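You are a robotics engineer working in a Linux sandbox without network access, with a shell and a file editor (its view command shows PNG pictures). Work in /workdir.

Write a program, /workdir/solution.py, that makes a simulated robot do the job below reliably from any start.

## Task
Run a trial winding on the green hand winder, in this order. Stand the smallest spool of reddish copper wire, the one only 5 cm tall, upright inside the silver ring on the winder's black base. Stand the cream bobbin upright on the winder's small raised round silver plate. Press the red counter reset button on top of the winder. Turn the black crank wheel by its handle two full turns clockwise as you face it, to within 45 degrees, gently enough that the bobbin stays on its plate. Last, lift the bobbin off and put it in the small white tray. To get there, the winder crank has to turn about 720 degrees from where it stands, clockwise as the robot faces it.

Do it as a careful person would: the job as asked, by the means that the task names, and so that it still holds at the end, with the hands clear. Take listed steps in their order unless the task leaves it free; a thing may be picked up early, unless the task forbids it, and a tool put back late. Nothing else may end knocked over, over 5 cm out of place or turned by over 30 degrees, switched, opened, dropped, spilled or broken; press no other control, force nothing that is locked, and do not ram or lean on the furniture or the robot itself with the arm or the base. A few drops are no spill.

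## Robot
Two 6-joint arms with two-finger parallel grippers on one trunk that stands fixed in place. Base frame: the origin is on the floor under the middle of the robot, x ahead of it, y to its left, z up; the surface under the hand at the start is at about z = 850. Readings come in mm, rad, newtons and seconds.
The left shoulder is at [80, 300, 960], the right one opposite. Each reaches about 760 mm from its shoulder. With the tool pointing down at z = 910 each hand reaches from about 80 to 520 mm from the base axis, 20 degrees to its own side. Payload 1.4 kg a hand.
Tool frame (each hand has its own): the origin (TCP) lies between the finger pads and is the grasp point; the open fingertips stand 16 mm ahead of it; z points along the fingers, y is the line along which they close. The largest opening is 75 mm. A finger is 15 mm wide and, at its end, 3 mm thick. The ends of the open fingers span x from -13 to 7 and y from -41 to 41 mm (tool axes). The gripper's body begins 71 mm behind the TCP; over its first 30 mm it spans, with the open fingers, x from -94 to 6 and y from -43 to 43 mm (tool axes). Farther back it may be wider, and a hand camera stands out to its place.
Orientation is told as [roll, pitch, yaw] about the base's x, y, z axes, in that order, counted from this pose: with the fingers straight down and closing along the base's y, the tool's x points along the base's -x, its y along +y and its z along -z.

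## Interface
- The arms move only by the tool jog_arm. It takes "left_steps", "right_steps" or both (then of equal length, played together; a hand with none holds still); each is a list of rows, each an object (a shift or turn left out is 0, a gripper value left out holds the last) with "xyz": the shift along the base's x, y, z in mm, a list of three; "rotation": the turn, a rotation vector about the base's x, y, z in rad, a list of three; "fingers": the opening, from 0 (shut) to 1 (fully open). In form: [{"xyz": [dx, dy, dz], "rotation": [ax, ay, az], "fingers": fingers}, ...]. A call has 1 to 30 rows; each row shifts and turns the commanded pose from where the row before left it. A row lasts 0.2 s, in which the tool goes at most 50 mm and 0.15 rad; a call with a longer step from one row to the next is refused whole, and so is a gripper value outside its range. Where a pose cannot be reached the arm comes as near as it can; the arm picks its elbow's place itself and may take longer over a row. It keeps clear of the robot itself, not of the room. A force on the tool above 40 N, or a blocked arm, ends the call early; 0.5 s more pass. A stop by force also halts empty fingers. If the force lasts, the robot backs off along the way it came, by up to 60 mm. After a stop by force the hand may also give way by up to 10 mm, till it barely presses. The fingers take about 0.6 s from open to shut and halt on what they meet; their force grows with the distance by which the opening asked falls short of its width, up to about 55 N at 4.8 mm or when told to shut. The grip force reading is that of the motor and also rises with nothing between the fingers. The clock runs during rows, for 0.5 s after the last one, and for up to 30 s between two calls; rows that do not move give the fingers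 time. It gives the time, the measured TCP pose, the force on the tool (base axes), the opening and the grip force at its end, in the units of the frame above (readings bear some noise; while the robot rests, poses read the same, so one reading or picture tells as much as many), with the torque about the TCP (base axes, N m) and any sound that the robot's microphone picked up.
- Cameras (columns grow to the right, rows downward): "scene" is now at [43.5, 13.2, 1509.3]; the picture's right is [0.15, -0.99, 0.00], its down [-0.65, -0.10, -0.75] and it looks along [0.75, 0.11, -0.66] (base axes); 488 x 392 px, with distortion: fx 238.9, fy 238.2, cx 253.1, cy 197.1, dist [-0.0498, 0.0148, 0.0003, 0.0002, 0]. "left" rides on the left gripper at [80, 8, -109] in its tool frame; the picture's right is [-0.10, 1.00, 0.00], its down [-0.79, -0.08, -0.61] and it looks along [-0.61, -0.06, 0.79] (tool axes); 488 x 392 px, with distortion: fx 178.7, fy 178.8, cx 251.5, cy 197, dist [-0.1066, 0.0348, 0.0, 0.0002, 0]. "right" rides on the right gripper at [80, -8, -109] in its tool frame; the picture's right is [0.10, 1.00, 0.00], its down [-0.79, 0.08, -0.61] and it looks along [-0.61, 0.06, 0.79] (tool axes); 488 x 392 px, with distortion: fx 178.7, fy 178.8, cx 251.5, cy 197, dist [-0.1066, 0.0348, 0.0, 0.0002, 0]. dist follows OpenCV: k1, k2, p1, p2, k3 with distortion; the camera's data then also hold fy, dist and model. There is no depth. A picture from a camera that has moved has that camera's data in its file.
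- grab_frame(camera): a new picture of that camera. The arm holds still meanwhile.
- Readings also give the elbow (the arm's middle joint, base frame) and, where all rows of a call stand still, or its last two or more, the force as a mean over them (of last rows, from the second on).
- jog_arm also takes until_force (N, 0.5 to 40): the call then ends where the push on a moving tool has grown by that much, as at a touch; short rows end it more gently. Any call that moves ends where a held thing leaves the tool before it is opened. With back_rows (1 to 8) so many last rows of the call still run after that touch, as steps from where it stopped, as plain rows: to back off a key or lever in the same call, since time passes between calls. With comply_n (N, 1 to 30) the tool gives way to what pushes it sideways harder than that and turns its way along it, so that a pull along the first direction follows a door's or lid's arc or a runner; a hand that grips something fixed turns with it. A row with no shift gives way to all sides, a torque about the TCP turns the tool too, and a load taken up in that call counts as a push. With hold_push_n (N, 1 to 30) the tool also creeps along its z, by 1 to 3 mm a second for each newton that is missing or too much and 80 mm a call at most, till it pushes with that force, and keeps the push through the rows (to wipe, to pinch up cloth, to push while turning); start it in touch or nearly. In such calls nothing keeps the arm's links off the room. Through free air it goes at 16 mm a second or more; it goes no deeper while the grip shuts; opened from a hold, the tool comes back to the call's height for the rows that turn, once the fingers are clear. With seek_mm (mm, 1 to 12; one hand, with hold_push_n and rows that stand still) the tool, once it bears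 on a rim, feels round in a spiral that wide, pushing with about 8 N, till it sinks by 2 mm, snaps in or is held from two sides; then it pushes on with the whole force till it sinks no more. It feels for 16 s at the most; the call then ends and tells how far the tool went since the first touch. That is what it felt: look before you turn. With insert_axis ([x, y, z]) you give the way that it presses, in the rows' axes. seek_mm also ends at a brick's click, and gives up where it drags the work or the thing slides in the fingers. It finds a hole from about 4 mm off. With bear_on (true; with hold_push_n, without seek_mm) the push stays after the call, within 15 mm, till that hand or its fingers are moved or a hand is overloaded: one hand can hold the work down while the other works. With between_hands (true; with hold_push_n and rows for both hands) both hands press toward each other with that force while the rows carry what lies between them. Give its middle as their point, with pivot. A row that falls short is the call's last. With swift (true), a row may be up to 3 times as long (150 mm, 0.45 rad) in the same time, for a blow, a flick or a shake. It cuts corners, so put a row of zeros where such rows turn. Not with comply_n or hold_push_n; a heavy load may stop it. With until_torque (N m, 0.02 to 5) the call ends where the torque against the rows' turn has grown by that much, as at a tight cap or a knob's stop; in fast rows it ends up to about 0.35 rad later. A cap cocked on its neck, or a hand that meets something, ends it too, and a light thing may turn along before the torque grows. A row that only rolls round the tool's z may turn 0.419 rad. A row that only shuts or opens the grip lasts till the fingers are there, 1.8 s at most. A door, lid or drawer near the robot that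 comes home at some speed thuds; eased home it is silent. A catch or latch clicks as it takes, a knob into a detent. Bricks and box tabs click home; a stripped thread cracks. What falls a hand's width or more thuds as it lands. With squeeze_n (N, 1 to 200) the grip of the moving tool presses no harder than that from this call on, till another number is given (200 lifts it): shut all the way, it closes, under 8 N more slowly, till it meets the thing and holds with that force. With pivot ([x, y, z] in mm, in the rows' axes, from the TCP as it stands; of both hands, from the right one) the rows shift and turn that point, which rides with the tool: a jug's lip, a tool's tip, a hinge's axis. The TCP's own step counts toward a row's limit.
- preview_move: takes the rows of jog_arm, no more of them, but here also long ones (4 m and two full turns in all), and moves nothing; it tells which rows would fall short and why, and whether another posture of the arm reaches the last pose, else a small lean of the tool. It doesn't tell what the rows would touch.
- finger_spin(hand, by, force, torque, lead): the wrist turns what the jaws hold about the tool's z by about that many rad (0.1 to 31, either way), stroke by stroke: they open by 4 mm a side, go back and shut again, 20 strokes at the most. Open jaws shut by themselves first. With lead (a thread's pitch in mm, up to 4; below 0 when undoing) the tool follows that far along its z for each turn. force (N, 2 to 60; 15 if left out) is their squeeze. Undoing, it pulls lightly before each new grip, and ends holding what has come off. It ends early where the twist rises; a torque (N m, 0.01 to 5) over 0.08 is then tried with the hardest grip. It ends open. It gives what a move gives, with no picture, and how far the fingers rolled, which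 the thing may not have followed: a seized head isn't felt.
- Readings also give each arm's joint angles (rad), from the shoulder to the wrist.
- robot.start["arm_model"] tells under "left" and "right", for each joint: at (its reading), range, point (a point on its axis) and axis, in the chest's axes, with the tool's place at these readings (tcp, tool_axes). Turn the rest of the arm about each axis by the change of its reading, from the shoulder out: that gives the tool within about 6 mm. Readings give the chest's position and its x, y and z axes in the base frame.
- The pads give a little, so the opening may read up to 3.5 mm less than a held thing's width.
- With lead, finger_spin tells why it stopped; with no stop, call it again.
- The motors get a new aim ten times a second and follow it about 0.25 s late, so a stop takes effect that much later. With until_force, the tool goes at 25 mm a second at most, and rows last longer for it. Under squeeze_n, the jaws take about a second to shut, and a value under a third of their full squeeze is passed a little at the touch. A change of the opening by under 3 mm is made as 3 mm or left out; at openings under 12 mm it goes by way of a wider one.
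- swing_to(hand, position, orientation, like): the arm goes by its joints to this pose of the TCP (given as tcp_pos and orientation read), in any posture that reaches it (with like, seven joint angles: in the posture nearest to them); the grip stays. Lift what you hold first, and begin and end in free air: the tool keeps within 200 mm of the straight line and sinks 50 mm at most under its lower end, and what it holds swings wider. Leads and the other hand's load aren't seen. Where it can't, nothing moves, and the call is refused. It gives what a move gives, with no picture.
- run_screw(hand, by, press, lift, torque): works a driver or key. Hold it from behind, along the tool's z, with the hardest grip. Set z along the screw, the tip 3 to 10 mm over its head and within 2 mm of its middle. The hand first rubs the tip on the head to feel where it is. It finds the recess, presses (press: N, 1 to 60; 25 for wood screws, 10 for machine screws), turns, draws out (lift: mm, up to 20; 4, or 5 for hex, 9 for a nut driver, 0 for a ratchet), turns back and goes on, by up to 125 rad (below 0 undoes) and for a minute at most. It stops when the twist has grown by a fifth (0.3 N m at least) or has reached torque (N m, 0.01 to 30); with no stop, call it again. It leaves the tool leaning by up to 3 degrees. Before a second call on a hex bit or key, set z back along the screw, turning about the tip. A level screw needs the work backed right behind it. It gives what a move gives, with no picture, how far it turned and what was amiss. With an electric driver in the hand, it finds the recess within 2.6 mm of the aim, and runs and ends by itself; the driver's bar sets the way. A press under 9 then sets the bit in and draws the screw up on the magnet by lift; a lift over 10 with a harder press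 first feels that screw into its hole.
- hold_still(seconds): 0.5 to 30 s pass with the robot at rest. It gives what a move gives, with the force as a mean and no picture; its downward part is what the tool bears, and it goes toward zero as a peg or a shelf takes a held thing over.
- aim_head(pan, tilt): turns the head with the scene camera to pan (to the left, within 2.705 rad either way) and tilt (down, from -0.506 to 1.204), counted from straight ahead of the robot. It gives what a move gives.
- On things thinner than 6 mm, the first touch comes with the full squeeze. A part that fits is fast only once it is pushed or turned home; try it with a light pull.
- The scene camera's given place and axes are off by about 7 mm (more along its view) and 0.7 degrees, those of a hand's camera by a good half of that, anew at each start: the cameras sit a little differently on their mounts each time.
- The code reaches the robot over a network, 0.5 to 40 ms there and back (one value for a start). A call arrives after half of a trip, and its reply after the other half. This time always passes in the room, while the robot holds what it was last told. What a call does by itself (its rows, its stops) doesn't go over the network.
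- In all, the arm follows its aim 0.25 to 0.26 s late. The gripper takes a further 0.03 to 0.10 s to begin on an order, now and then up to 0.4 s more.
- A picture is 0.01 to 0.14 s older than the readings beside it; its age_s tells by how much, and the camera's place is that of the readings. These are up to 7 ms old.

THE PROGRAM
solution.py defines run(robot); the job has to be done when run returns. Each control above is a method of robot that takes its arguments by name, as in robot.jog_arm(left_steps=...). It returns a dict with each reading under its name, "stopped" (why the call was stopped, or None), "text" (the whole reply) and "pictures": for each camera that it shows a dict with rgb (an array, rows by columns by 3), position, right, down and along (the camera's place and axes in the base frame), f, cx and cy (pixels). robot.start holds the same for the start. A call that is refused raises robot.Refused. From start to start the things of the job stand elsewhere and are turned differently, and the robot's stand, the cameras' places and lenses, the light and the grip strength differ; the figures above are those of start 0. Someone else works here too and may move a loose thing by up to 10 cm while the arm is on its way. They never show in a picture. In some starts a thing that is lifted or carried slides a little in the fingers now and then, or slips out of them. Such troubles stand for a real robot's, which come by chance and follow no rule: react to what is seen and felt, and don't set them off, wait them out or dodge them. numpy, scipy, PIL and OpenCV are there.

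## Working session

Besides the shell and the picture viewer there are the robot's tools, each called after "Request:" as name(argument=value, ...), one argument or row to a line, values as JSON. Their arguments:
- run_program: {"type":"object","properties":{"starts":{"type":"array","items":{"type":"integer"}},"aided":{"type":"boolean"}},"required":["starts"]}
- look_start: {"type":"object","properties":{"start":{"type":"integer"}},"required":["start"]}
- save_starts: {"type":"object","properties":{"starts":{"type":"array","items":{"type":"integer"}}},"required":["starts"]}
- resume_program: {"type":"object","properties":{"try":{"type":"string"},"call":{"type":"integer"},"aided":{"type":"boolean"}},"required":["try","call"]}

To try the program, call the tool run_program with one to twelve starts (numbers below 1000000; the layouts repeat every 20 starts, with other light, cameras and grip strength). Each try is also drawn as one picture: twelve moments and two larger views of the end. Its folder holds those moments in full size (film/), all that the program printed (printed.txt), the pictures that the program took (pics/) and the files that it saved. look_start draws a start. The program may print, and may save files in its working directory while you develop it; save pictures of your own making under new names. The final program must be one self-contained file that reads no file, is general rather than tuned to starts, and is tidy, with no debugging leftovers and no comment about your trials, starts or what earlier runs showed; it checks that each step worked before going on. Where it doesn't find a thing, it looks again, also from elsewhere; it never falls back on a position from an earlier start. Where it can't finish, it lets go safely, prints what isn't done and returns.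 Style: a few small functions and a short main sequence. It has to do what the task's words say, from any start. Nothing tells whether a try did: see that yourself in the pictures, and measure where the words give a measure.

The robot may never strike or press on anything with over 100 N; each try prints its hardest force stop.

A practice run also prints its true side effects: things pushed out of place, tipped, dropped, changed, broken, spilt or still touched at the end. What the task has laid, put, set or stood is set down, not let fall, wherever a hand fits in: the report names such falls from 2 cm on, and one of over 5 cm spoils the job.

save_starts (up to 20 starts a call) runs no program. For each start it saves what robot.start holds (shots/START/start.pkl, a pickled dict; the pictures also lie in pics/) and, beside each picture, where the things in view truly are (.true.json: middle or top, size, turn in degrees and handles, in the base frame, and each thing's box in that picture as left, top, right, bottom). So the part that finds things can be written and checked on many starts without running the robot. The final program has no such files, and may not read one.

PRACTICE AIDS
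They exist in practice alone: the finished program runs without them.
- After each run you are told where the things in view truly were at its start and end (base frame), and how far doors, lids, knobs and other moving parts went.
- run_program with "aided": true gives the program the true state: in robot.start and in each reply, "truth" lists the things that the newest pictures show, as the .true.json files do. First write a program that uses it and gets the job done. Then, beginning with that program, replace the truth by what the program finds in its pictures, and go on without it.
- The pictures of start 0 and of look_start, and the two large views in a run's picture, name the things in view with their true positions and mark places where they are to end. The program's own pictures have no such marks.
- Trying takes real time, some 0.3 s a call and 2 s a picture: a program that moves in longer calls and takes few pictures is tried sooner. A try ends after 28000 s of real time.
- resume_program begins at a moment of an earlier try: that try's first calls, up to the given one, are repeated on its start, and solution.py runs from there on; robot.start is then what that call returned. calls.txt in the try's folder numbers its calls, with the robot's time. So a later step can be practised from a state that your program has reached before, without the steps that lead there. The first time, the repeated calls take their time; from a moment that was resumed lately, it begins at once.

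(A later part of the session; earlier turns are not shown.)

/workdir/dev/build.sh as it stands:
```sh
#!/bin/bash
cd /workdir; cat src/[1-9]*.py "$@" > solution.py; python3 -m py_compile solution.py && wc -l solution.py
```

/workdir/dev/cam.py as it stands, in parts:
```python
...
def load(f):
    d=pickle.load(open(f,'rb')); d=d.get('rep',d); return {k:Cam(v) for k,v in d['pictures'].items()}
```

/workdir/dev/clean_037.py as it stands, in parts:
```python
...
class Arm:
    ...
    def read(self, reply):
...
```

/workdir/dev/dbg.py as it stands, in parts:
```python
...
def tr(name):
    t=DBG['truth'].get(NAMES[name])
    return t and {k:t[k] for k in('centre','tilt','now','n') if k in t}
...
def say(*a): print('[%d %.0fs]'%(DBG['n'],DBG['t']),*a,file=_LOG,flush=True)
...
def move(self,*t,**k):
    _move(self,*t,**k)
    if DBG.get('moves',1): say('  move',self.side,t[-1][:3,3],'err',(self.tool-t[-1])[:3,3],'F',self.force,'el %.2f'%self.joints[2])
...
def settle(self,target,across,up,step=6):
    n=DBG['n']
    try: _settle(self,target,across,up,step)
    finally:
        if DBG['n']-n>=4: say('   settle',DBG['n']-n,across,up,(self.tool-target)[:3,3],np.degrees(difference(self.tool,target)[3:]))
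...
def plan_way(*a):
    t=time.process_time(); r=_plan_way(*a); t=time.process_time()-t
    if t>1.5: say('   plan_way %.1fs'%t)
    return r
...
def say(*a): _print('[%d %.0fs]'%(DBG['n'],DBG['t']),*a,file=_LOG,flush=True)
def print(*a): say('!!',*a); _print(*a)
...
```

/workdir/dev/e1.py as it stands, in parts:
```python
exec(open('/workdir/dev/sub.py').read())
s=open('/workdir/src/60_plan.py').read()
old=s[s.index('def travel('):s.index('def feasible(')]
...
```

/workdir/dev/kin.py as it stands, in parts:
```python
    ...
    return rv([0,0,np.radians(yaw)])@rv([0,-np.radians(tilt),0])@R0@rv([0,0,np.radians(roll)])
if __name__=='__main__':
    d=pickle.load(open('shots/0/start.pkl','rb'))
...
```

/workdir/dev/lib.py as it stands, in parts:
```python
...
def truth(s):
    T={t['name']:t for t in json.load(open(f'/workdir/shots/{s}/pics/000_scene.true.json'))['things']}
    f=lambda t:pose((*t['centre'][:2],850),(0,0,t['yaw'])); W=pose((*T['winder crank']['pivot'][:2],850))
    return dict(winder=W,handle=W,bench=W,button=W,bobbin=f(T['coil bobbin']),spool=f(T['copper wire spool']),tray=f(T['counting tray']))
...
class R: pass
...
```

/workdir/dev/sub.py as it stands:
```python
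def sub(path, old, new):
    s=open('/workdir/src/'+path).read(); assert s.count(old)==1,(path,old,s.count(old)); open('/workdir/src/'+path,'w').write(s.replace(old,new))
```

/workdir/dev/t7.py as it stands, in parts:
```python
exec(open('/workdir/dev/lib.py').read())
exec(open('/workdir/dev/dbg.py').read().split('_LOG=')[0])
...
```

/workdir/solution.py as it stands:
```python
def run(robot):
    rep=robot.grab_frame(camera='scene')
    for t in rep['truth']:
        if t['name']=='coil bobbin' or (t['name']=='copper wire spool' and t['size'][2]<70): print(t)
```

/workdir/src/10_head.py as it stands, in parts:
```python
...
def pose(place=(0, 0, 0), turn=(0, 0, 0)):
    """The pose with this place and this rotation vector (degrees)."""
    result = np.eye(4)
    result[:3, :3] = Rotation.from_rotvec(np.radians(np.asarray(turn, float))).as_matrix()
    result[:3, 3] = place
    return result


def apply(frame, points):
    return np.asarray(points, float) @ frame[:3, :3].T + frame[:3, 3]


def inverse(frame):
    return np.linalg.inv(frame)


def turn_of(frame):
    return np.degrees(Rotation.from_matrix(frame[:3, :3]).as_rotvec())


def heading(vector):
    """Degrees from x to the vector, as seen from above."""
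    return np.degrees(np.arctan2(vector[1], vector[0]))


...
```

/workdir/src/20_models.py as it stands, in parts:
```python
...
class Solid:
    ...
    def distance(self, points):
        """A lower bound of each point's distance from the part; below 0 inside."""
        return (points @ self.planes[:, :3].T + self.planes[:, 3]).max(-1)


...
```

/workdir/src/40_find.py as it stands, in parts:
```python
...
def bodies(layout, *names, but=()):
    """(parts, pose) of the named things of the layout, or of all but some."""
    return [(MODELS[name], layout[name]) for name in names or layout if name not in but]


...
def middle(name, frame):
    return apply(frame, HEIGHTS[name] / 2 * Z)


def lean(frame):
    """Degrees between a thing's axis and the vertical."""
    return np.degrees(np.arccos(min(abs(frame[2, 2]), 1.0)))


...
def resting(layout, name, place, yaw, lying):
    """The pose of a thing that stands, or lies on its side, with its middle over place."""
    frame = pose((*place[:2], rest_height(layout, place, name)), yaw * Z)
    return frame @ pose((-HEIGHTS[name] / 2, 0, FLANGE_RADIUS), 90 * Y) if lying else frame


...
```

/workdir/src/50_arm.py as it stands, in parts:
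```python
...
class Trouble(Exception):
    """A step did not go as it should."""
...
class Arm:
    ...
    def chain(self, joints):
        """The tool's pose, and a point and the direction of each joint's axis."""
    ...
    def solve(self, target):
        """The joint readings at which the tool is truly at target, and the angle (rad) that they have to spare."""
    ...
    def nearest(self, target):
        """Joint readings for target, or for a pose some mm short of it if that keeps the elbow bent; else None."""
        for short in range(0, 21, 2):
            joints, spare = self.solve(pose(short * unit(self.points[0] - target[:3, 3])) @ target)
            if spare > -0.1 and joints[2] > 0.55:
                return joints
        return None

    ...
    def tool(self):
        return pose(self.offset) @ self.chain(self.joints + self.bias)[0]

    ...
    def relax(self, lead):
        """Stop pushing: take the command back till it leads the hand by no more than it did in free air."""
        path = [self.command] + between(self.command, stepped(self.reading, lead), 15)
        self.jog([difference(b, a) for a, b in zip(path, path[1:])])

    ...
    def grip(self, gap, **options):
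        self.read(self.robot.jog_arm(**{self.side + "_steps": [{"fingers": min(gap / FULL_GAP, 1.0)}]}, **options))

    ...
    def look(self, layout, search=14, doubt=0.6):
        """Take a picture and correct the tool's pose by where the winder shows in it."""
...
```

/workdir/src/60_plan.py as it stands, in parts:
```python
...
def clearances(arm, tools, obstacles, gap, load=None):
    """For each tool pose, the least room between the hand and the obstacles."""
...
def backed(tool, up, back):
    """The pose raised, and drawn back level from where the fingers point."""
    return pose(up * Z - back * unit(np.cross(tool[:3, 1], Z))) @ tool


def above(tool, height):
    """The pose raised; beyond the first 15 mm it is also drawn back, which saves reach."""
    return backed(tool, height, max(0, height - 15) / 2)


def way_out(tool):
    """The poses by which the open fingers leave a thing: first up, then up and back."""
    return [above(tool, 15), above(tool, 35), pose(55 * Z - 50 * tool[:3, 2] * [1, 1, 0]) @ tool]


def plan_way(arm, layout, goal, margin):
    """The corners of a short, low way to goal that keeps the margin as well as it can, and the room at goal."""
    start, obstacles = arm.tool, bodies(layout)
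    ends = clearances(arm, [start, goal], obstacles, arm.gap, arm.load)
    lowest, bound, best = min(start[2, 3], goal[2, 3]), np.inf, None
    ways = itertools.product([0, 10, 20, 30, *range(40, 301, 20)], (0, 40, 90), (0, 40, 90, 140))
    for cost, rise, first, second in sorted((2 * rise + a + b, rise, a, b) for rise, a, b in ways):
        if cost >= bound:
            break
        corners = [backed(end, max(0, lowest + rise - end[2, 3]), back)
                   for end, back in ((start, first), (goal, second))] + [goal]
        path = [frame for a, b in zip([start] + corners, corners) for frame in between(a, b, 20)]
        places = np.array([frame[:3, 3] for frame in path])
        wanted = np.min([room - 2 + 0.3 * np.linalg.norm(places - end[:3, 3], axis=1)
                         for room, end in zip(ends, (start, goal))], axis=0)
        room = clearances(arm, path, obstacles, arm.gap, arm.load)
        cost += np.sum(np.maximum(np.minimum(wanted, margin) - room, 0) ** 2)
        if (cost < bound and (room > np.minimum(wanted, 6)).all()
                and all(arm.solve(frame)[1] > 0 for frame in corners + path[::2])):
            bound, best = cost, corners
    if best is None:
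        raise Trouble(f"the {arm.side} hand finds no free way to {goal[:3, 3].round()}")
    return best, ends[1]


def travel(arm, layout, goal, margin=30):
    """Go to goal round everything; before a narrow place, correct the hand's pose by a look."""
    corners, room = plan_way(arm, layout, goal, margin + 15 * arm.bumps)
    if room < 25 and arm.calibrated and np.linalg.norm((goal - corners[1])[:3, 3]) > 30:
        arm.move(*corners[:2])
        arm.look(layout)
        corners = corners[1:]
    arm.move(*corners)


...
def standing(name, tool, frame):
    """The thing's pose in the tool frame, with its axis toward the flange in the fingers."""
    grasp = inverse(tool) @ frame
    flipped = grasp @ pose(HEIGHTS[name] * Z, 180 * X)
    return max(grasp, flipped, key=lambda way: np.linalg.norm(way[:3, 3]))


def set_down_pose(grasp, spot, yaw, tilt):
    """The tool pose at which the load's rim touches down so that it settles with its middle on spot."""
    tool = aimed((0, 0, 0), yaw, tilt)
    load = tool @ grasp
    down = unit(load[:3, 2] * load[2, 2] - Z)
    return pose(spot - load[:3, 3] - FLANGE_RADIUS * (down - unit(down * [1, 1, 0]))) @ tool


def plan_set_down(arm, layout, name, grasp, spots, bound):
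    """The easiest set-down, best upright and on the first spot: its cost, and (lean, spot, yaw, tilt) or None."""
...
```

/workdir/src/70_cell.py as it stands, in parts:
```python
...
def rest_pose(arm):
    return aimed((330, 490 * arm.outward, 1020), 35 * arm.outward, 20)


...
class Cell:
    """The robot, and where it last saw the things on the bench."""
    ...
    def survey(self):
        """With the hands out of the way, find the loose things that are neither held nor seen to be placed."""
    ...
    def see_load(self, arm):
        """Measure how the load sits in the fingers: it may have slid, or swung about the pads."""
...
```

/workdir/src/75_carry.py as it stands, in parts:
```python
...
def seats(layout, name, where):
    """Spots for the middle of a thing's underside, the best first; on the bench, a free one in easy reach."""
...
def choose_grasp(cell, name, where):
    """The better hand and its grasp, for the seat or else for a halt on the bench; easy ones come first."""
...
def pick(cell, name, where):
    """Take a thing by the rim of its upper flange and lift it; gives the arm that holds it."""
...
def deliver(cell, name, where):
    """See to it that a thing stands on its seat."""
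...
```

```bash
cd /workdir; ls dev; grep -l "left the tool" runs/*/printed.txt | wc -l; ls -d runs/*_start* | wc -l; grep -E "inspect (spool|bobbin).*lean (8|9)[0-9]" runs/*/log.txt | cut -c1-170
```

```text
P.pkl
a.png
an3.py
an4.py
b.png
ba.py
base.py
btn.py
build.sh
c1.py
c2.py
c3.py
c4.py
cal.py
cam.py
clean_037.py
cv.py
dbg.py
e1.py
e10.py
e11.py
e2.py
e3.py
e4.py
e5.py
e6.py
e7.py
e8.py
e9.py
el.py
h1.py
hd.py
hv.py
kin.py
knock.py
ld.py
lib.py
m0.png
m1.png
m1.py
m2.png
m2.py
m3.png
mod0.py
mont.py
r1.py
refine.py
sheet.py
show.py
slides.py
sp.py
sub.py
t1.py
t10.py
t2.py
t3.py
t4.py
t5.py
t6.py
t7.py
t8.py
t9.py
tab.py
tr1.py
tr2.py
tr3.py
tr4.py
tr5.py
tw.py
unused.py
v1.py
v2.py
v3.py
v4.py
v5.py
v6.py
v7.py
v8.py
v9.py
w1.py
z.png
zoom.py
18
162
runs/022_start0/log.txt:[110 172s]    inspect bobbin False [525.  -81.2 877.5] lean 90 head 146 err [-1.2  0.6 -0.5] tilt 90 (n110)
runs/022_start1/log.txt:[42 76s]    inspect spool False [ 789.2 -289.2  877.3] lean 90 head 33 err [ 59.1   3.2 -18.7] tilt 73 (n42)
runs/022_start11/log.txt:[58 104s]    inspect spool False [ 714.4 -204.8  889. ] lean 90 head 133 err [-0.3  0.3  0. ] tilt 90 (n58)
runs/022_start4/log.txt:[112 168s]    inspect bobbin False [483.4 -45.2 877.3] lean 90 head 102 err [-0.8  0.2  0.3] tilt 90 (n112)
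runs/025_start49/log.txt:[246 452s]    inspect bobbin True [722.4 -44.3 939.5] lean 90 head 3 err [1.5 1.  1.5] tilt 8 (n246)
runs/025_start49/log.txt:[250 458s]    inspect bobbin True [722.4 -44.3 939.5] lean 90 head 3 err [1.5 1.  1.5] tilt 8 (n250)
runs/025_start49/log.txt:[254 463s]    inspect bobbin True [722.4 -44.3 939.5] lean 90 head 3 err [1.5 1.  1.5] tilt 8 (n254)
runs/025_start49/log.txt:[258 468s]    inspect bobbin True [722.4 -44.3 939.5] lean 90 head 3 err [1.5 1.  1.5] tilt 8 (n258)
runs/025_start49/log.txt:[262 473s]    inspect bobbin True [722.4 -44.3 939.5] lean 90 head 3 err [1.5 1.  1.5] tilt 8 (n262)
runs/025_start49/log.txt:[266 478s]    inspect bobbin True [722.4 -44.3 939.5] lean 90 head 3 err [1.5 1.  1.5] tilt 8 (n266)
runs/025_start49/log.txt:[270 483s]    inspect bobbin True [722.4 -44.3 939.5] lean 90 head 3 err [1.5 1.  1.5] tilt 8 (n270)
runs/025_start49/log.txt:[274 488s]    inspect bobbin True [722.4 -44.3 939.5] lean 90 head 3 err [1.5 1.  1.5] tilt 8 (n274)
runs/025_start49/log.txt:[278 493s]    inspect bobbin True [722.4 -44.3 939.5] lean 90 head 3 err [1.5 1.  1.5] tilt 8 (n278)
runs/025_start49/log.txt:[282 498s]    inspect bobbin True [722.4 -44.3 939.5] lean 90 head 3 err [1.5 1.  1.5] tilt 8 (n282)
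runs/025_start49/log.txt:[286 503s]    inspect bobbin True [722.4 -44.3 939.5] lean 90 head 3 err [1.5 1.  1.5] tilt 8 (n286)
runs/026_start56/log.txt:[42 77s]    inspect spool False [ 762.9 -142.2  889.5] lean 90 head 133 err [ 1.2  0.2 -0.5] tilt 90 (n42)
```

```bash
cd /workdir; dev/build.sh; cmp solution.py dev/clean_037.py && echo "same as the tested clean file"; cat dev/knock.py; python3 - <<'E'
import pickle,glob,re
for run in ('022_start0','022_start1','022_start4','022_start11','026_start56'):
    fs=sorted(glob.glob(f'runs/{run}/look*.pkl')+glob.glob(f'runs/{run}/head*.pkl'),key=lambda f:int(re.findall(r'(\d+)\.pkl',f)[0]))
    d=pickle.load(open(fs[-1],'rb'))['truth']
    print(run,[(n,d[n]['centre'],d[n].get('tilt')) for n in ('copper wire spool','coil bobbin') if n in d], open(f'runs/{run}/printed.txt').read()[-200:].replace('\n',' | '))
E
```

```text
1470 solution.py
same as the tested clean file
# practice only: let a load fall at a lean on its way, and skip the button and the crank
_bring=bring
KN={'done':False}
def bring(cell,arm,where):
    g=KN['g']
    if not KN['done'] and where==KN['where']:
        KN['done']=True; name=arm.load[0]; p0,p1=arm.tool[:3,3],seat(cell.layout,name,where)
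        for _ in range(200):
            p=p0+g.uniform(0.1,0.9)*(p1-p0)*[1,1,0]; p[2]=rest_height(cell.layout,p,name)+g.uniform(75,125)
            T=aimed(p,arm.bearing(p)+g.uniform(-30,30),g.uniform(55,100))@pose(turn=g.uniform(-60,60)*Z)
            if g.uniform(20,70)<lean(T@arm.load[1])<75 and feasible(arm,[T],bodies(cell.layout),20) and clearances(arm,[T],bodies(cell.layout),55,arm.load)[0]>15: break
        travel(arm,cell.layout,T); say('## drop',name,p,'lean %.0f'%lean(T@arm.load[1]))
        arm.grip(FULL_GAP); arm.grip(0); raise Trouble('practice drop')
    return _bring(cell,arm,where)
def press_button(cell): cell.done.add('press')
def turn_crank(cell): pass
_run2=run
def run(robot):
    KN['g']=g=np.random.default_rng(int(robot.start['pictures']['scene']['rgb'].sum())); KN['where']=g.choice(['ring','plate','tray']); _run2(robot)
022_start0 [('copper wire spool', [740.0, -235.0, 887.0], 0), ('coil bobbin', [525.0, -78.0, 878.0], 90)] ake the bobbin | Trouble: no hand can take the bobbin | Trouble: no hand can take the bobbin | Trouble: no hand can take the bobbin | Trouble: no hand can take the bobbin | Not done: put the bobbin in the tray | 
022_start1 [('copper wire spool', [724.0, -290.0, 896.0], 73), ('coil bobbin', [501.0, -165.0, 872.0], 0)] d can take the spool | Trouble: no hand can take the spool | Not done: stand the spool in the ring; stand the bobbin on the plate; press the reset button; turn the crank twice; put the bobbin in the tray | 
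022_start4 [('copper wire spool', [692.0, -184.0, 887.0], 0), ('coil bobbin', [363.0, -163.0, 877.0], 0)] Trouble: practice drop | 
022_start11 [('copper wire spool', [713.0, -189.0, 889.0], 90), ('coil bobbin', [493.0, 59.0, 872.0], 0)] d can take the spool | Trouble: no hand can take the spool | Not done: stand the spool in the ring; stand the bobbin on the plate; press the reset button; turn the crank twice; put the bobbin in the tray | 
026_start56 [('copper wire spool', [763.0, -144.0, 890.0], 90), ('coil bobbin', [530.0, 108.0, 872.0], 0)] d can take the spool | Trouble: no hand can take the spool | Not done: stand the spool in the ring; stand the bobbin on the plate; press the reset button; turn the crank twice; put the bobbin in the tray | 
```

```bash
cd /workdir; grep -H "left the tool" runs/*/printed.txt | grep -v "^runs/0[01]" | sed -E 's/runs\///; s/\/printed.txt:.*row ([0-9]+) \((\w+).*/ row \1 \2/' | tr '\n' ';'; echo; ls -d runs/02[3-9]_* runs/03[0-257]_* runs/04[17]_* | wc -l; cat dev/lib.py
```

```text
020_start11 row 5 right;020_start13 row 4 right;020_start13 row 5 right;020_start18 row 5 right;020_start19 row 5 left;021_start11 row 1 right;022_start18 row 6 right;022_start6 row 1 right;023_start18 row 6 right;025_start49 row 5 right;026_start54 row 4 right;026_start54 row 4 right;026_start56 row 21 right;027_start59 row 5 right;029_start68 row 4 right;029_start68 row 5 right;037_start79 row 5 right;037_start79 row 5 right;041_start73 row 5 right;047_start116 row 4 right;047_start116 row 8 right;047_start90 row 5 right;
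98
import pickle,os,glob,json,time,sys
for f in sorted(glob.glob('/workdir/src/[1-8]*.py')): exec(compile(open(f).read(),f,'exec'))
np.set_printoptions(precision=1,suppress=True,linewidth=200)
def truth(s):
    T={t['name']:t for t in json.load(open(f'/workdir/shots/{s}/pics/000_scene.true.json'))['things']}
    f=lambda t:pose((*t['centre'][:2],850),(0,0,t['yaw'])); W=pose((*T['winder crank']['pivot'][:2],850))
    return dict(winder=W,handle=W,bench=W,button=W,bobbin=f(T['coil bobbin']),spool=f(T['copper wire spool']),tray=f(T['counting tray']))
def draw(view,bodies,others,sc=2,flip=False,crop=None):
    im=(255*np.clip(view.rgb/255,0,1)**0.7).astype(np.uint8)[...,::-1]
    im=cv2.resize(im,None,fx=sc,fy=sc,interpolation=cv2.INTER_CUBIC)
    if bodies:
        pts,out,i=outline(view,bodies,others,spacing=2.0); px=view.project(pts)
        for u,v in (px+.5)*sc-.5: cv2.circle(im,(int(u*16),int(v*16)),8,(255,0,255),-1,cv2.LINE_AA,4)
    if crop is not None: im=im[int(crop[1]*sc):int(crop[3]*sc),int(crop[0]*sc):int(crop[2]*sc)]
    return np.ascontiguousarray(im[::-1,::-1]) if flip else im
def yaw_of(F): return np.degrees(np.arctan2(F[1,0],F[0,0]))
class R: pass
def restore(run,n):
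    "Cell at the look or head dump n of a run"
    d=f'/workdir/runs/{run}/'; s=int(run.split('start')[1])%20
    r=R(); r.start=pickle.load(open(f'/workdir/shots/{s}/start.pkl','rb')); c=Cell(r)
    hs=sorted(glob.glob(d+'head*.pkl')); h=min(hs,key=lambda f:abs(int(f[-7:-4])-n)); h=pickle.load(open(h,'rb'))
    for a,(j,b,o,g,l) in zip(c.arms,h['arms']): a.joints,a.bias,a.offset,a.gap,a.load=j,b,o,g,l; a.calibrated=True; a.reading=a.chain(j)[0]
    c.layout=h['layout']
    if os.path.exists(d+'look%03d.pkl'%n):
        k=pickle.load(open(d+'look%03d.pkl'%n,'rb')); a=c.arms[k['side']=='left']; c.layout=k['layout']; a.load,a.gap,a.mount=k['load'],k['gap'],k['mount']; a.joints=a.solve(k["tool"])[0]; a.reading=a.chain(a.joints)[0]
    return c
```

```bash
cd /workdir; cp -r src src_bak4; cat > dev/flip.py <<'E'
# practice only: lay the spool on its side on the bench, then do the spool step alone
KN={'done':False,'top':None}
def lay(cell):
    g=KN['g']; arm=pick(cell,'spool','ring'); cell.see_load(arm); grasp=arm.load[1]
    spot=seats(cell.layout,'spool','bench')[0]
    for _ in range(3000):
        p=spot+[g.uniform(-30,60),g.uniform(-40,40),0]; yaw=g.uniform(-180,180)
        T=pose(p+FLANGE_RADIUS*Z+7*Z,yaw*Z)@pose(turn=90*Y)@pose((0,0,-25),g.uniform(-180,180)*Z)@inverse(grasp)
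        if T[2,2]<-0.3 and all(arm.solve(t)[1]>0.15 for t in (T,pose(70*Z)@T)) and clearances(arm,[T],bodies(cell.layout),75)[0]>12 and clearances(arm,[pose(30*Z)@T],bodies(cell.layout),55,arm.load)[0]>28:
            try: plan_way(arm,cell.layout,pose(40*Z)@T,30); break
            except Trouble: pass
    travel(arm,cell.layout,pose(40*Z)@T); arm.settle(T,8,6)
    frame=arm.tool@grasp; KN['top']=frame[:3,2]; say('## laid, top toward',heading(KN['top']),middle('spool',frame))
    arm.relax(arm.lead-arm.sag/2); arm.grip(FULL_GAP); arm.load=None
    cell.layout['spool']=resting(cell.layout,'spool',middle('spool',frame),0,False); cell.unsure.add('spool')
    arm.move(pose(70*Z)@arm.tool)
def work(cell):
    cell.survey()
    if not KN['done']:
        KN['done']=True; lay(cell); cell.survey()
    deliver(cell,'spool','ring'); say('## end',tr('spool'))
_run2=run
def run(robot):
    KN['g']=np.random.default_rng(int(robot.start['pictures']['scene']['rgb'].sum())); _run2(robot)
E
cat > dev/wrong.py <<'E'
_gp=grasp_poses
def grasp_poses(arm,name,frame,tilt):
    tools=_gp(arm,name,frame,tilt)
    if lean(frame)<45: return tools
    return [t for t in tools if (apply(t,PINCH[name])-middle(name,frame))@KN['top']<0]
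E
dev/build.sh dev/dbg.py dev/flip.py dev/wrong.py
```

```text
1617 solution.py
```

Request:
run_program(
  starts=[4,7],
  aided=true,
)

```text
start 4: the program ran to its end; ended at 134 s after 52 calls; force stops 0; side effects: spool s1 tipped; picture: runs/050_start4/film.png
truly, at the start (base frame, mm): copper wire spool middle [521.0, -249.0, 875.0], turned 105.0 degrees; spool stand top [690.0, -185.0, 862.0], turned -90.0 degrees; coil bobbin middle [514.0, -95.0, 872.0], turned -109.0 degrees; winder plate top [680.0, -20.0, 912.0], turned -90.0 degrees; counter reset button middle [650.0, 95.0, 1047.0], slid to -0.0 (shut 0.0, open 4.0); winder crank middle [572.0, 144.0, 945.0], turned to 0.0 degrees (shut 0.0, open 360.0); counting tray middle [361.0, -159.0, 867.0], turned -91.0 degrees; winding card middle [460.0, 460.0, 850.0], its own corners [[350.0, 526.0, 850.0], [360.0, 379.0, 850.0], [570.0, 394.0, 850.0], [560.0, 541.0, 850.0]], 100% lying open; winding spindle middle [680.0, -20.0, 908.0], turned to 0.0 degrees (shut 0.0, open 360.0)
truly, at the end (base frame, mm): copper wire spool middle [428.0, 14.0, 878.0], turned -107.0 degrees; spool stand top [690.0, -185.0, 862.0], turned -90.0 degrees; coil bobbin middle [514.0, -95.0, 872.0], turned -109.0 degrees; winder plate top [680.0, -20.0, 912.0], turned -90.0 degrees; counter reset button middle [650.0, 95.0, 1047.0], slid to -0.0 (shut 0.0, open 4.0); winder crank middle [572.0, 144.0, 945.0], turned to 0.0 degrees (shut 0.0, open 360.0); counting tray middle [361.0, -159.0, 867.0], turned -91.0 degrees; winding card middle [460.0, 460.0, 850.0], its own corners [[350.0, 526.0, 850.0], [360.0, 379.0, 850.0], [570.0, 394.0, 850.0], [560.0, 541.0, 850.0]], 100% lying open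; winding spindle middle [680.0, -20.0, 908.0], turned to 0.0 degrees (shut 0.0, open 360.0)
truly, parts that move: counter reset button slides from 0 (shut) to 4 (open) mm: -0 at the start, -0 to -0 on the way, -0 at the end; winder crank turns from 0 (shut) to 360 (open) degrees: 0 at the start, 0 to 0 on the way, 0 at the end; winding spindle turns from 0 (shut) to 360 (open) degrees: 0 at the start, 0 to 0 on the way, 0 at the end; bobbins drawer slides from 0 (shut) to 390 (open) mm: 0 at the start, 0 to 0 on the way, 0 at the end
Trouble: the right hand finds no free way to [ 330. -490. 1020.]
Trouble: the right hand finds no free way to [ 330. -490. 1020.]
Trouble: the right hand finds no free way to [ 330. -490. 1020.]
Trouble: the right hand finds no free way to [ 330. -490. 1020.]
Trouble: the right hand finds no free way to [ 330. -490. 1020.]
Trouble: the right hand finds no free way to [ 330. -490. 1020.]
Trouble: the right hand finds no free way to [ 330. -490. 1020.]
Trouble: the right hand finds no free way to [ 330. -490. 1020.]
Trouble: the right hand finds no free way to [ 330. -490. 1020.]
Trouble: the right hand finds no free way to [ 330. -490. 1020.]
Trouble: the right hand finds no free way to [ 330. -490. 1020.]
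Trouble: the right hand finds no free way to [ 330. -490. 1020.]
Trouble: the right hand finds no free way to [ 330. -490. 1020.]
Trouble: the right hand finds no free way to [ 330. -490. 1020.]
Trouble: the right hand finds no free way to [ 330. -490. 1020.]
Not done: stand the spool in the ring; stand the bobbin on the plate; press the reset button; turn the crank twice; put the bobbin in the tray

start 7: the program ran to its end; ended at 93 s after 55 calls; force stops 0; side effects: none; picture: runs/050_start7/film.png
truly, at the start (base frame, mm): copper wire spool middle [496.0, -293.0, 875.0], turned 5.0 degrees; spool stand top [690.0, -135.0, 862.0], turned -90.0 degrees; coil bobbin middle [464.0, -22.0, 872.0], turned 87.0 degrees; winder plate top [680.0, 30.0, 912.0], turned -90.0 degrees; winder crank middle [572.0, 194.0, 945.0], turned to 0.0 degrees (shut 0.0, open 360.0); counting tray middle [387.0, -174.0, 867.0], turned 87.0 degrees; winding card middle [460.0, 510.0, 850.0], its own corners [[350.0, 576.0, 850.0], [360.0, 429.0, 850.0], [570.0, 444.0, 850.0], [560.0, 591.0, 850.0]], 100% lying open; bobbins drawer middle [499.0, -650.0, 708.0], slid to 0.0 (shut 0.0, open 390.0); damp stator middle [500.0, -752.0, 886.0], turned -90.0 degrees; wedges drawer middle [499.0, -650.0, 573.0], slid to 0.0 (shut 0.0, open 390.0); winding spindle middle [680.0, 30.0, 908.0], turned to 0.0 degrees (shut 0.0, open 360.0); stator middle [500.0, -902.0, 886.0], turned -90.0 degrees
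truly, at the end (base frame, mm): copper wire spool middle [690.0, -134.0, 887.0], turned 17.0 degrees; spool stand top [690.0, -135.0, 862.0], turned -90.0 degrees; coil bobbin middle [464.0, -22.0, 872.0], turned 87.0 degrees; winder plate top [680.0, 30.0, 912.0], turned -90.0 degrees; winder crank middle [572.0, 194.0, 945.0], turned to 0.0 degrees (shut 0.0, open 360.0); counting tray middle [387.0, -174.0, 867.0], turned 87.0 degrees; winding card middle [460.0, 510.0, 850.0], its own corners [[350.0, 576.0, 850.0], [360.0, 429.0, 850.0], [570.0, 444.0, 850.0], [560.0, 591.0, 850.0]], 100% lying open; damp stator middle [500.0, -752.0, 886.0], turned -90.0 degrees; bobbins drawer middle [499.0, -650.0, 708.0], slid to 0.0 (shut 0.0, open 390.0)
truly, parts that move: winder crank turns from 0 (shut) to 360 (open) degrees: 0 at the start, 0 to 0 on the way, 0 at the end; bobbins drawer slides from 0 (shut) to 390 (open) mm: 0 at the start, 0 to 0 on the way, 0 at the end; wedges drawer slides from 0 (shut) to 390 (open) mm: 0 at the start, 0 to 0 on the way, 0 at the end; winding spindle turns from 0 (shut) to 360 (open) degrees: 0 at the start, 0 to 0 on the way, 0 at the end; counter reset button slides from 0 (shut) to 4 (open) mm: -0 at the start, -0 to -0 on the way, -0 at the end
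Trouble: the right hand finds no free way to [553.  87. 925.]
```

```bash
cd /workdir; tail -42 runs/050_start4/log.txt | cut -c1-170 | head -16; tail -3 runs/050_start4/calls.txt; python3 - <<'E'
from PIL import Image
import glob
fs=sorted(glob.glob('runs/050_start4/film/*')); print(fs)
im=Image.open('runs/050_start4/film.png').crop((0,400,1280,1000)); im.save('dev/a.png')
E
```

```text
[18 36s]    locate bobbin True [503.  -85.5 872. ] lean 0 err [ 1.  -1.2 -0. ] tilt 0 (n18)
[20 37s] look right 0.49 tool [ 462.7 -241.5  940. ] [ 6.8 55.   0.7] corr [-1.1  3.9 -1.4] [ 0.1 -0.2 -0.6] el 2.20
[20 37s]    see spool 0.68 235 shift [-0.1 -0.4  0.6] lean 1.7 err [-0.1 -1.6  0.6] tilt 0 (n20)
[25 42s] look right 0.34 tool [ 502.7 -242.   909.6] [ 8.1 55.1  0.1] corr [-1.3 -1.6  0.3] [ 0.1 -0.   0.3] el 2.10
[25 42s]    see spool 0.67 317 shift [ 2.  -1.1 -1.7] lean 0.7 err [ 2.  -2.7 -1.1] tilt 0 (n25)
[28 45s] look right 0.36 tool [ 508.7 -240.9  887.7] [ 8.2 55.3 -0.1] corr [ 1.7 -0.7  0.4] [-0.2 -0.1  0. ] el 2.12
[28 45s]    see spool 0.61 340 shift [1.3 0.6 0.5] lean 0.5 err [ 3.3 -2.1 -0.6] tilt 0 (n28)
[33 51s] look right 0.46 tool [ 499.5 -241.1  923. ] [ 7.4 54.8 -0. ] corr [-1.7  2.8 -1.6] [ 0.1  0.4 -0.3] el 2.08
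[33 51s]    load spool 0.69 247 gap 54.9 top in tool [-10.    0.5  -1.4] lean 1.6 err [ 2.7 -0.9 -1.5] tilt 0 (n33)
[36 64s] ## laid, top toward 162.53270132796584 [415.9  24.6 884.3]
[39 67s] !! Trouble: the right hand finds no free way to [ 330. -490. 1020.]
[39 67s] == free_hands
[40 72s] !! Trouble: the right hand finds no free way to [ 330. -490. 1020.]
[40 72s] == free_hands
[41 77s] !! Trouble: the right hand finds no free way to [ 330. -490. 1020.]
[41 77s] == free_hands
50 121.8 s hold_still
51 129.3 s hold_still
52 134.3 s hold_still
['runs/050_start4/film/00_0s.png', 'runs/050_start4/film/01_11s.png', 'runs/050_start4/film/02_22s.png', 'runs/050_start4/film/03_34s.png', 'runs/050_start4/film/04_41s.png', 'runs/050_start4/film/05_47s.png', 'runs/050_start4/film/06_64s.png', 'runs/050_start4/film/07_72s.png', 'runs/050_start4/film/08_92s.png', 'runs/050_start4/film/09_112s.png', 'runs/050_start4/film/10_122s.png', 'runs/050_start4/film/11_134s.png']
```

View /workdir/dev/a.png

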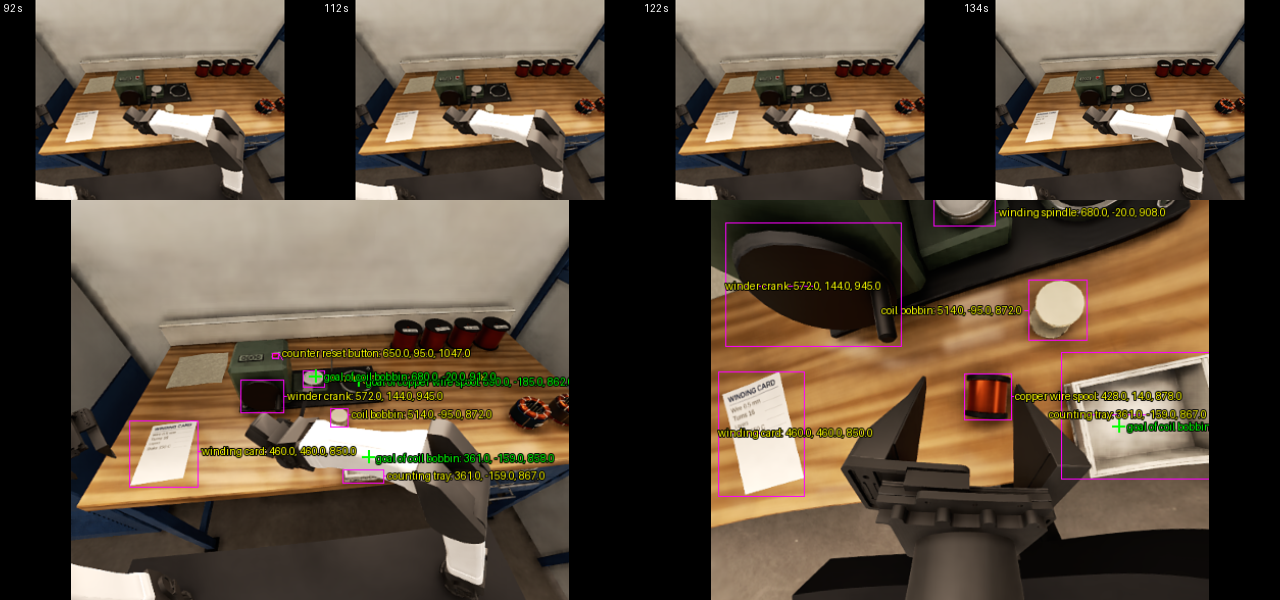

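```bash
cd /workdir; nproc; python3 - <<'E'
exec(open('/workdir/dev/sub.py').read())
sub('60_plan.py','''    lowest, bound, best = min(start[2, 3], goal[2, 3]), np.inf, None
    ways = itertools.product([0, 10, 20, 30, *range(40, 301, 20)], (0, 40, 90), (0, 40, 90, 140))
    for cost, rise, first, second in sorted((2 * rise + a + b, rise, a, b) for rise, a, b in ways):
        if cost >= bound:
            break
        corners = [backed(end, max(0, lowest + rise - end[2, 3]), back)
                   for end, back in ((start, first), (goal, second))] + [goal]
''','''    lowest, bound, best = min(start[2, 3], goal[2, 3]), np.inf, None
    ways = itertools.product([0, 10, 20, 30, *range(40, 301, 20)], (0, 40, 90), (0, 40, 90, 140), (0, 2000))
    for cost, rise, first, second, detour in sorted((way[0] + sum(way), *way) for way in ways):
        if cost >= bound:
            break
        corners = [backed(end, max(0, lowest + rise - end[2, 3]), back)
                   for end, back in ((start, first), (goal, second))] + [goal]
        if detour:
            corners.insert(1, halfway(arm, goal, (corners[0] + corners[1])[:3, 3] / 2))
''')
sub('60_plan.py','''def plan_way(arm''','''def halfway(arm, goal, place):
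    """A pose at place, turned as with the joints halfway to goal: the shortest turn may pass a joint's limit."""
    joints = arm.nearest(goal)
    if joints is None:
        raise Trouble(f"the {arm.side} hand can't reach {goal[:3, 3].round()}")
    return pose(place, turn_of(arm.chain((arm.joints + joints) / 2 + arm.bias)[0]))


def plan_way(arm''')
sub('60_plan.py','''np.linalg.norm((goal - corners[1])[:3, 3]) > 30:
        arm.move(*corners[:2])
        arm.look(layout)
        corners = corners[1:]''','''np.linalg.norm((goal - corners[-2])[:3, 3]) > 30:
        arm.move(*corners[:-1])
        arm.look(layout)
        corners = corners[-2:]''')
E
cat > dev/ly.py <<'E'
# offline: can a toppled thing be stood up again?  usage: ly.py first count
import os; os.environ['OMP_NUM_THREADS']=os.environ['OPENBLAS_NUM_THREADS']='1'
exec(open('/workdir/dev/lib.py').read())
from multiprocessing import Pool
def put(a,T): a.joints=a.nearest(T); a.reading=a.chain(a.joints)[0]
def case(k):
    g=np.random.default_rng(k); s=int(g.choice([i for i in range(20) if i!=3])); L=truth(s)
    r=R(); r.start=pickle.load(open(f'/workdir/shots/{s}/start.pkl','rb')); c=Cell(r); c.layout=L
    name,where=[('spool','ring'),('bobbin','plate'),('bobbin','tray')][k%3]
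    if name=='bobbin': L['spool']=pose(seats(L,'spool','ring')[0])
    p0=seats(L,name,'plate')[0] if where=='tray' else L[name][:3,3]; p1=seats(L,name,where)[0]
    for _ in range(500):
        p=p0+g.uniform(0,1)*(p1-p0)+g.normal(0,30,3); F=resting(L,name,p,g.uniform(0,360),True)
        rim=apply(F,[(27*np.cos(a),27*np.sin(a),z) for a in np.arange(12)*np.pi/6 for z in (1,HEIGHTS[name]/2,HEIGHTS[name]-1)])
        inring=np.linalg.norm((apply(inverse(L['winder']),p)-RING)[:2])<22
        if inring or min(part.distance(apply(inverse(f),rim)).min() for parts,f in bodies(L,but=[name]) for part in parts)>-0.5: break
    L[name]=F; out=f"{k} L{s} {name}>{where} at {apply(inverse(L['winder']),middle(name,F)).round()} head {heading(F[:,2]):.0f}:"
    for a in c.arms: a.calibrated=True; put(a,rest_pose(a))
    t0=time.process_time()
    try:
        for n in range(3):
            a,tool=choose_grasp(c,name,where); w=plan_way(a,L,way_out(tool)[-1],30)[0]; out+=f' {a.side}'+'*'*(len(w)>3)
            a.load=name,standing(name,tool,L.pop(name)); a.gap=55; put(a,above(tool,35))
            for goal in (where,'bench'):
                spots=seats(L,name,goal); _,plan=plan_set_down(a,L,name,a.load[1],spots,np.inf)
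                if plan: break
            T=set_down_pose(a.load[1],spots[plan[1]],*plan[2:]); w=plan_way(a,L,above(T,35),30)[0]; out+=f' >{goal}({plan[0]})'+'*'*(len(w)>3)
            a.load=None; a.gap=75; L[name]=pose(spots[plan[1]]); put(a,way_out(T)[-1]); w=plan_way(a,L,rest_pose(a),40)[0]; out+='*'*(len(w)>3); put(a,rest_pose(a))
            if goal==where: break
        out+=' OK' if goal==where else ' LOOP'
    except Trouble as e: out+=' FAIL '+str(e)
    return out+' %.0fs'%(time.process_time()-t0)
if __name__=='__main__':
    ks=range(int(sys.argv[1]),int(sys.argv[1])+int(sys.argv[2])) if len(sys.argv)==3 else [int(a) for a in sys.argv[2:]]
    with Pool(os.cpu_count()) as P:
        for o in P.imap(case,ks): print(o,flush=True)
E
timeout 560 python3 dev/ly.py 0 36
```

```text
2
0 L17 spool>ring at [ -67. -365.   28.] head -31: right >bench(12) right >ring(0) OK 24s
1 L9 bobbin>plate at [ -71. -206.   28.] head 163: right >bench(0) right >plate(15) OK 22s
2 L16 bobbin>tray at [ -33. -219.   28.] head -98: FAIL no hand can take the bobbin 3s
3 L16 spool>ring at [ -51. -231.   28.] head 156: FAIL no hand can take the spool 5s
4 L14 bobbin>plate at [  -8. -130.   40.] head 133: FAIL no hand can take the bobbin 2s
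5 L13 bobbin>tray at [ -41. -233.   28.] head -125: right >tray(3) OK 4s
6 L9 spool>ring at [-176. -330.   28.] head 119: right >ring(12) OK 3s
7 L18 bobbin>plate at [ -70. -231.   28.] head -175: right >bench(0) right >plate(15) OK 29s
8 L14 bobbin>tray at [-248. -341.   36.] head 141: FAIL no hand can take the bobbin 2s
9 L9 spool>ring at [-166. -305.   28.] head -30: right >ring(27) OK 18s
10 L15 bobbin>plate at [-111. -173.   28.] head 49: right >plate(33) OK 11s
11 L2 bobbin>tray at [ -45. -333.   28.] head -26: right >tray(3) OK 7s
12 L12 spool>ring at [   4. -322.   40.] head 1: right >bench(0) right >ring(0) OK 71s
13 L18 bobbin>plate at [ -38. -159.   28.] head -7: right >bench(0) right >plate(15) OK 27s
14 L2 bobbin>tray at [ -84. -365.   28.] head -163: right >tray(6) OK 7s
15 L18 spool>ring at [   4. -398.   40.] head 53: FAIL no hand can take the spool 4s
16 L11 bobbin>plate at [  92. -144.   90.] head 67: FAIL no hand can take the bobbin 3s
17 L15 bobbin>tray at [  16. -247.   40.] head 139: FAIL no hand can take the bobbin 2s
18 L17 spool>ring at [ -40. -383.   28.] head 140: right >bench(12) right >ring(0) OK 15s
19 L12 bobbin>plate at [ -53. -130.   28.] head 17: right >bench(0) right >plate(0) OK 24s
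20 L17 bobbin>tray at [ -83. -200.   28.] head 52: right >tray(6) OK 6s
21 L6 spool>ring at [ -30. -357.   28.] head 71: right >ring(0) OK 1s
22 L15 bobbin>plate at [-128. -200.   28.] head -4: right >plate(30) OK 16s
23 L0 bobbin>tray at [-119. -286.   28.] head -53: right >tray(18) OK 4s
24 L8 spool>ring at [ -82. -371.   28.] head -129: right >bench(18) right >ring(0) OK 18s
25 L10 bobbin>plate at [ -90. -182.   28.] head -134: left >plate(0) OK 8s
26 L17 bobbin>tray at [-121. -175.   28.] head -178: FAIL no hand can take the bobbin 12s
27 L0 spool>ring at [  -7. -302.   40.] head -76: FAIL no hand can take the spool 7s
28 L13 bobbin>plate at [ -83. -160.   28.] head 54: left >plate(0) OK 8s
29 L18 bobbin>tray at [  -3. -236.   40.] head -76: FAIL no hand can take the bobbin 6s
30 L2 spool>ring at [ -61. -417.   28.] head -48: right >ring(0) OK 2s
31 L11 bobbin>plate at [ -76. -126.   28.] head 14: right >bench(3) right >plate(0) OK 21s
32 L17 bobbin>tray at [ -94. -192.   28.] head -10: right >tray(9) OK 8s
33 L17 spool>ring at [   3. -353.   40.] head 129: right >ring(0) OK 1s
34 L1 bobbin>plate at [  69. -170.   90.] head -32: FAIL no hand can take the bobbin 4s
35 L1 bobbin>tray at [ -37. -160.   28.] head 0: right >tray(6) OK 6s
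```

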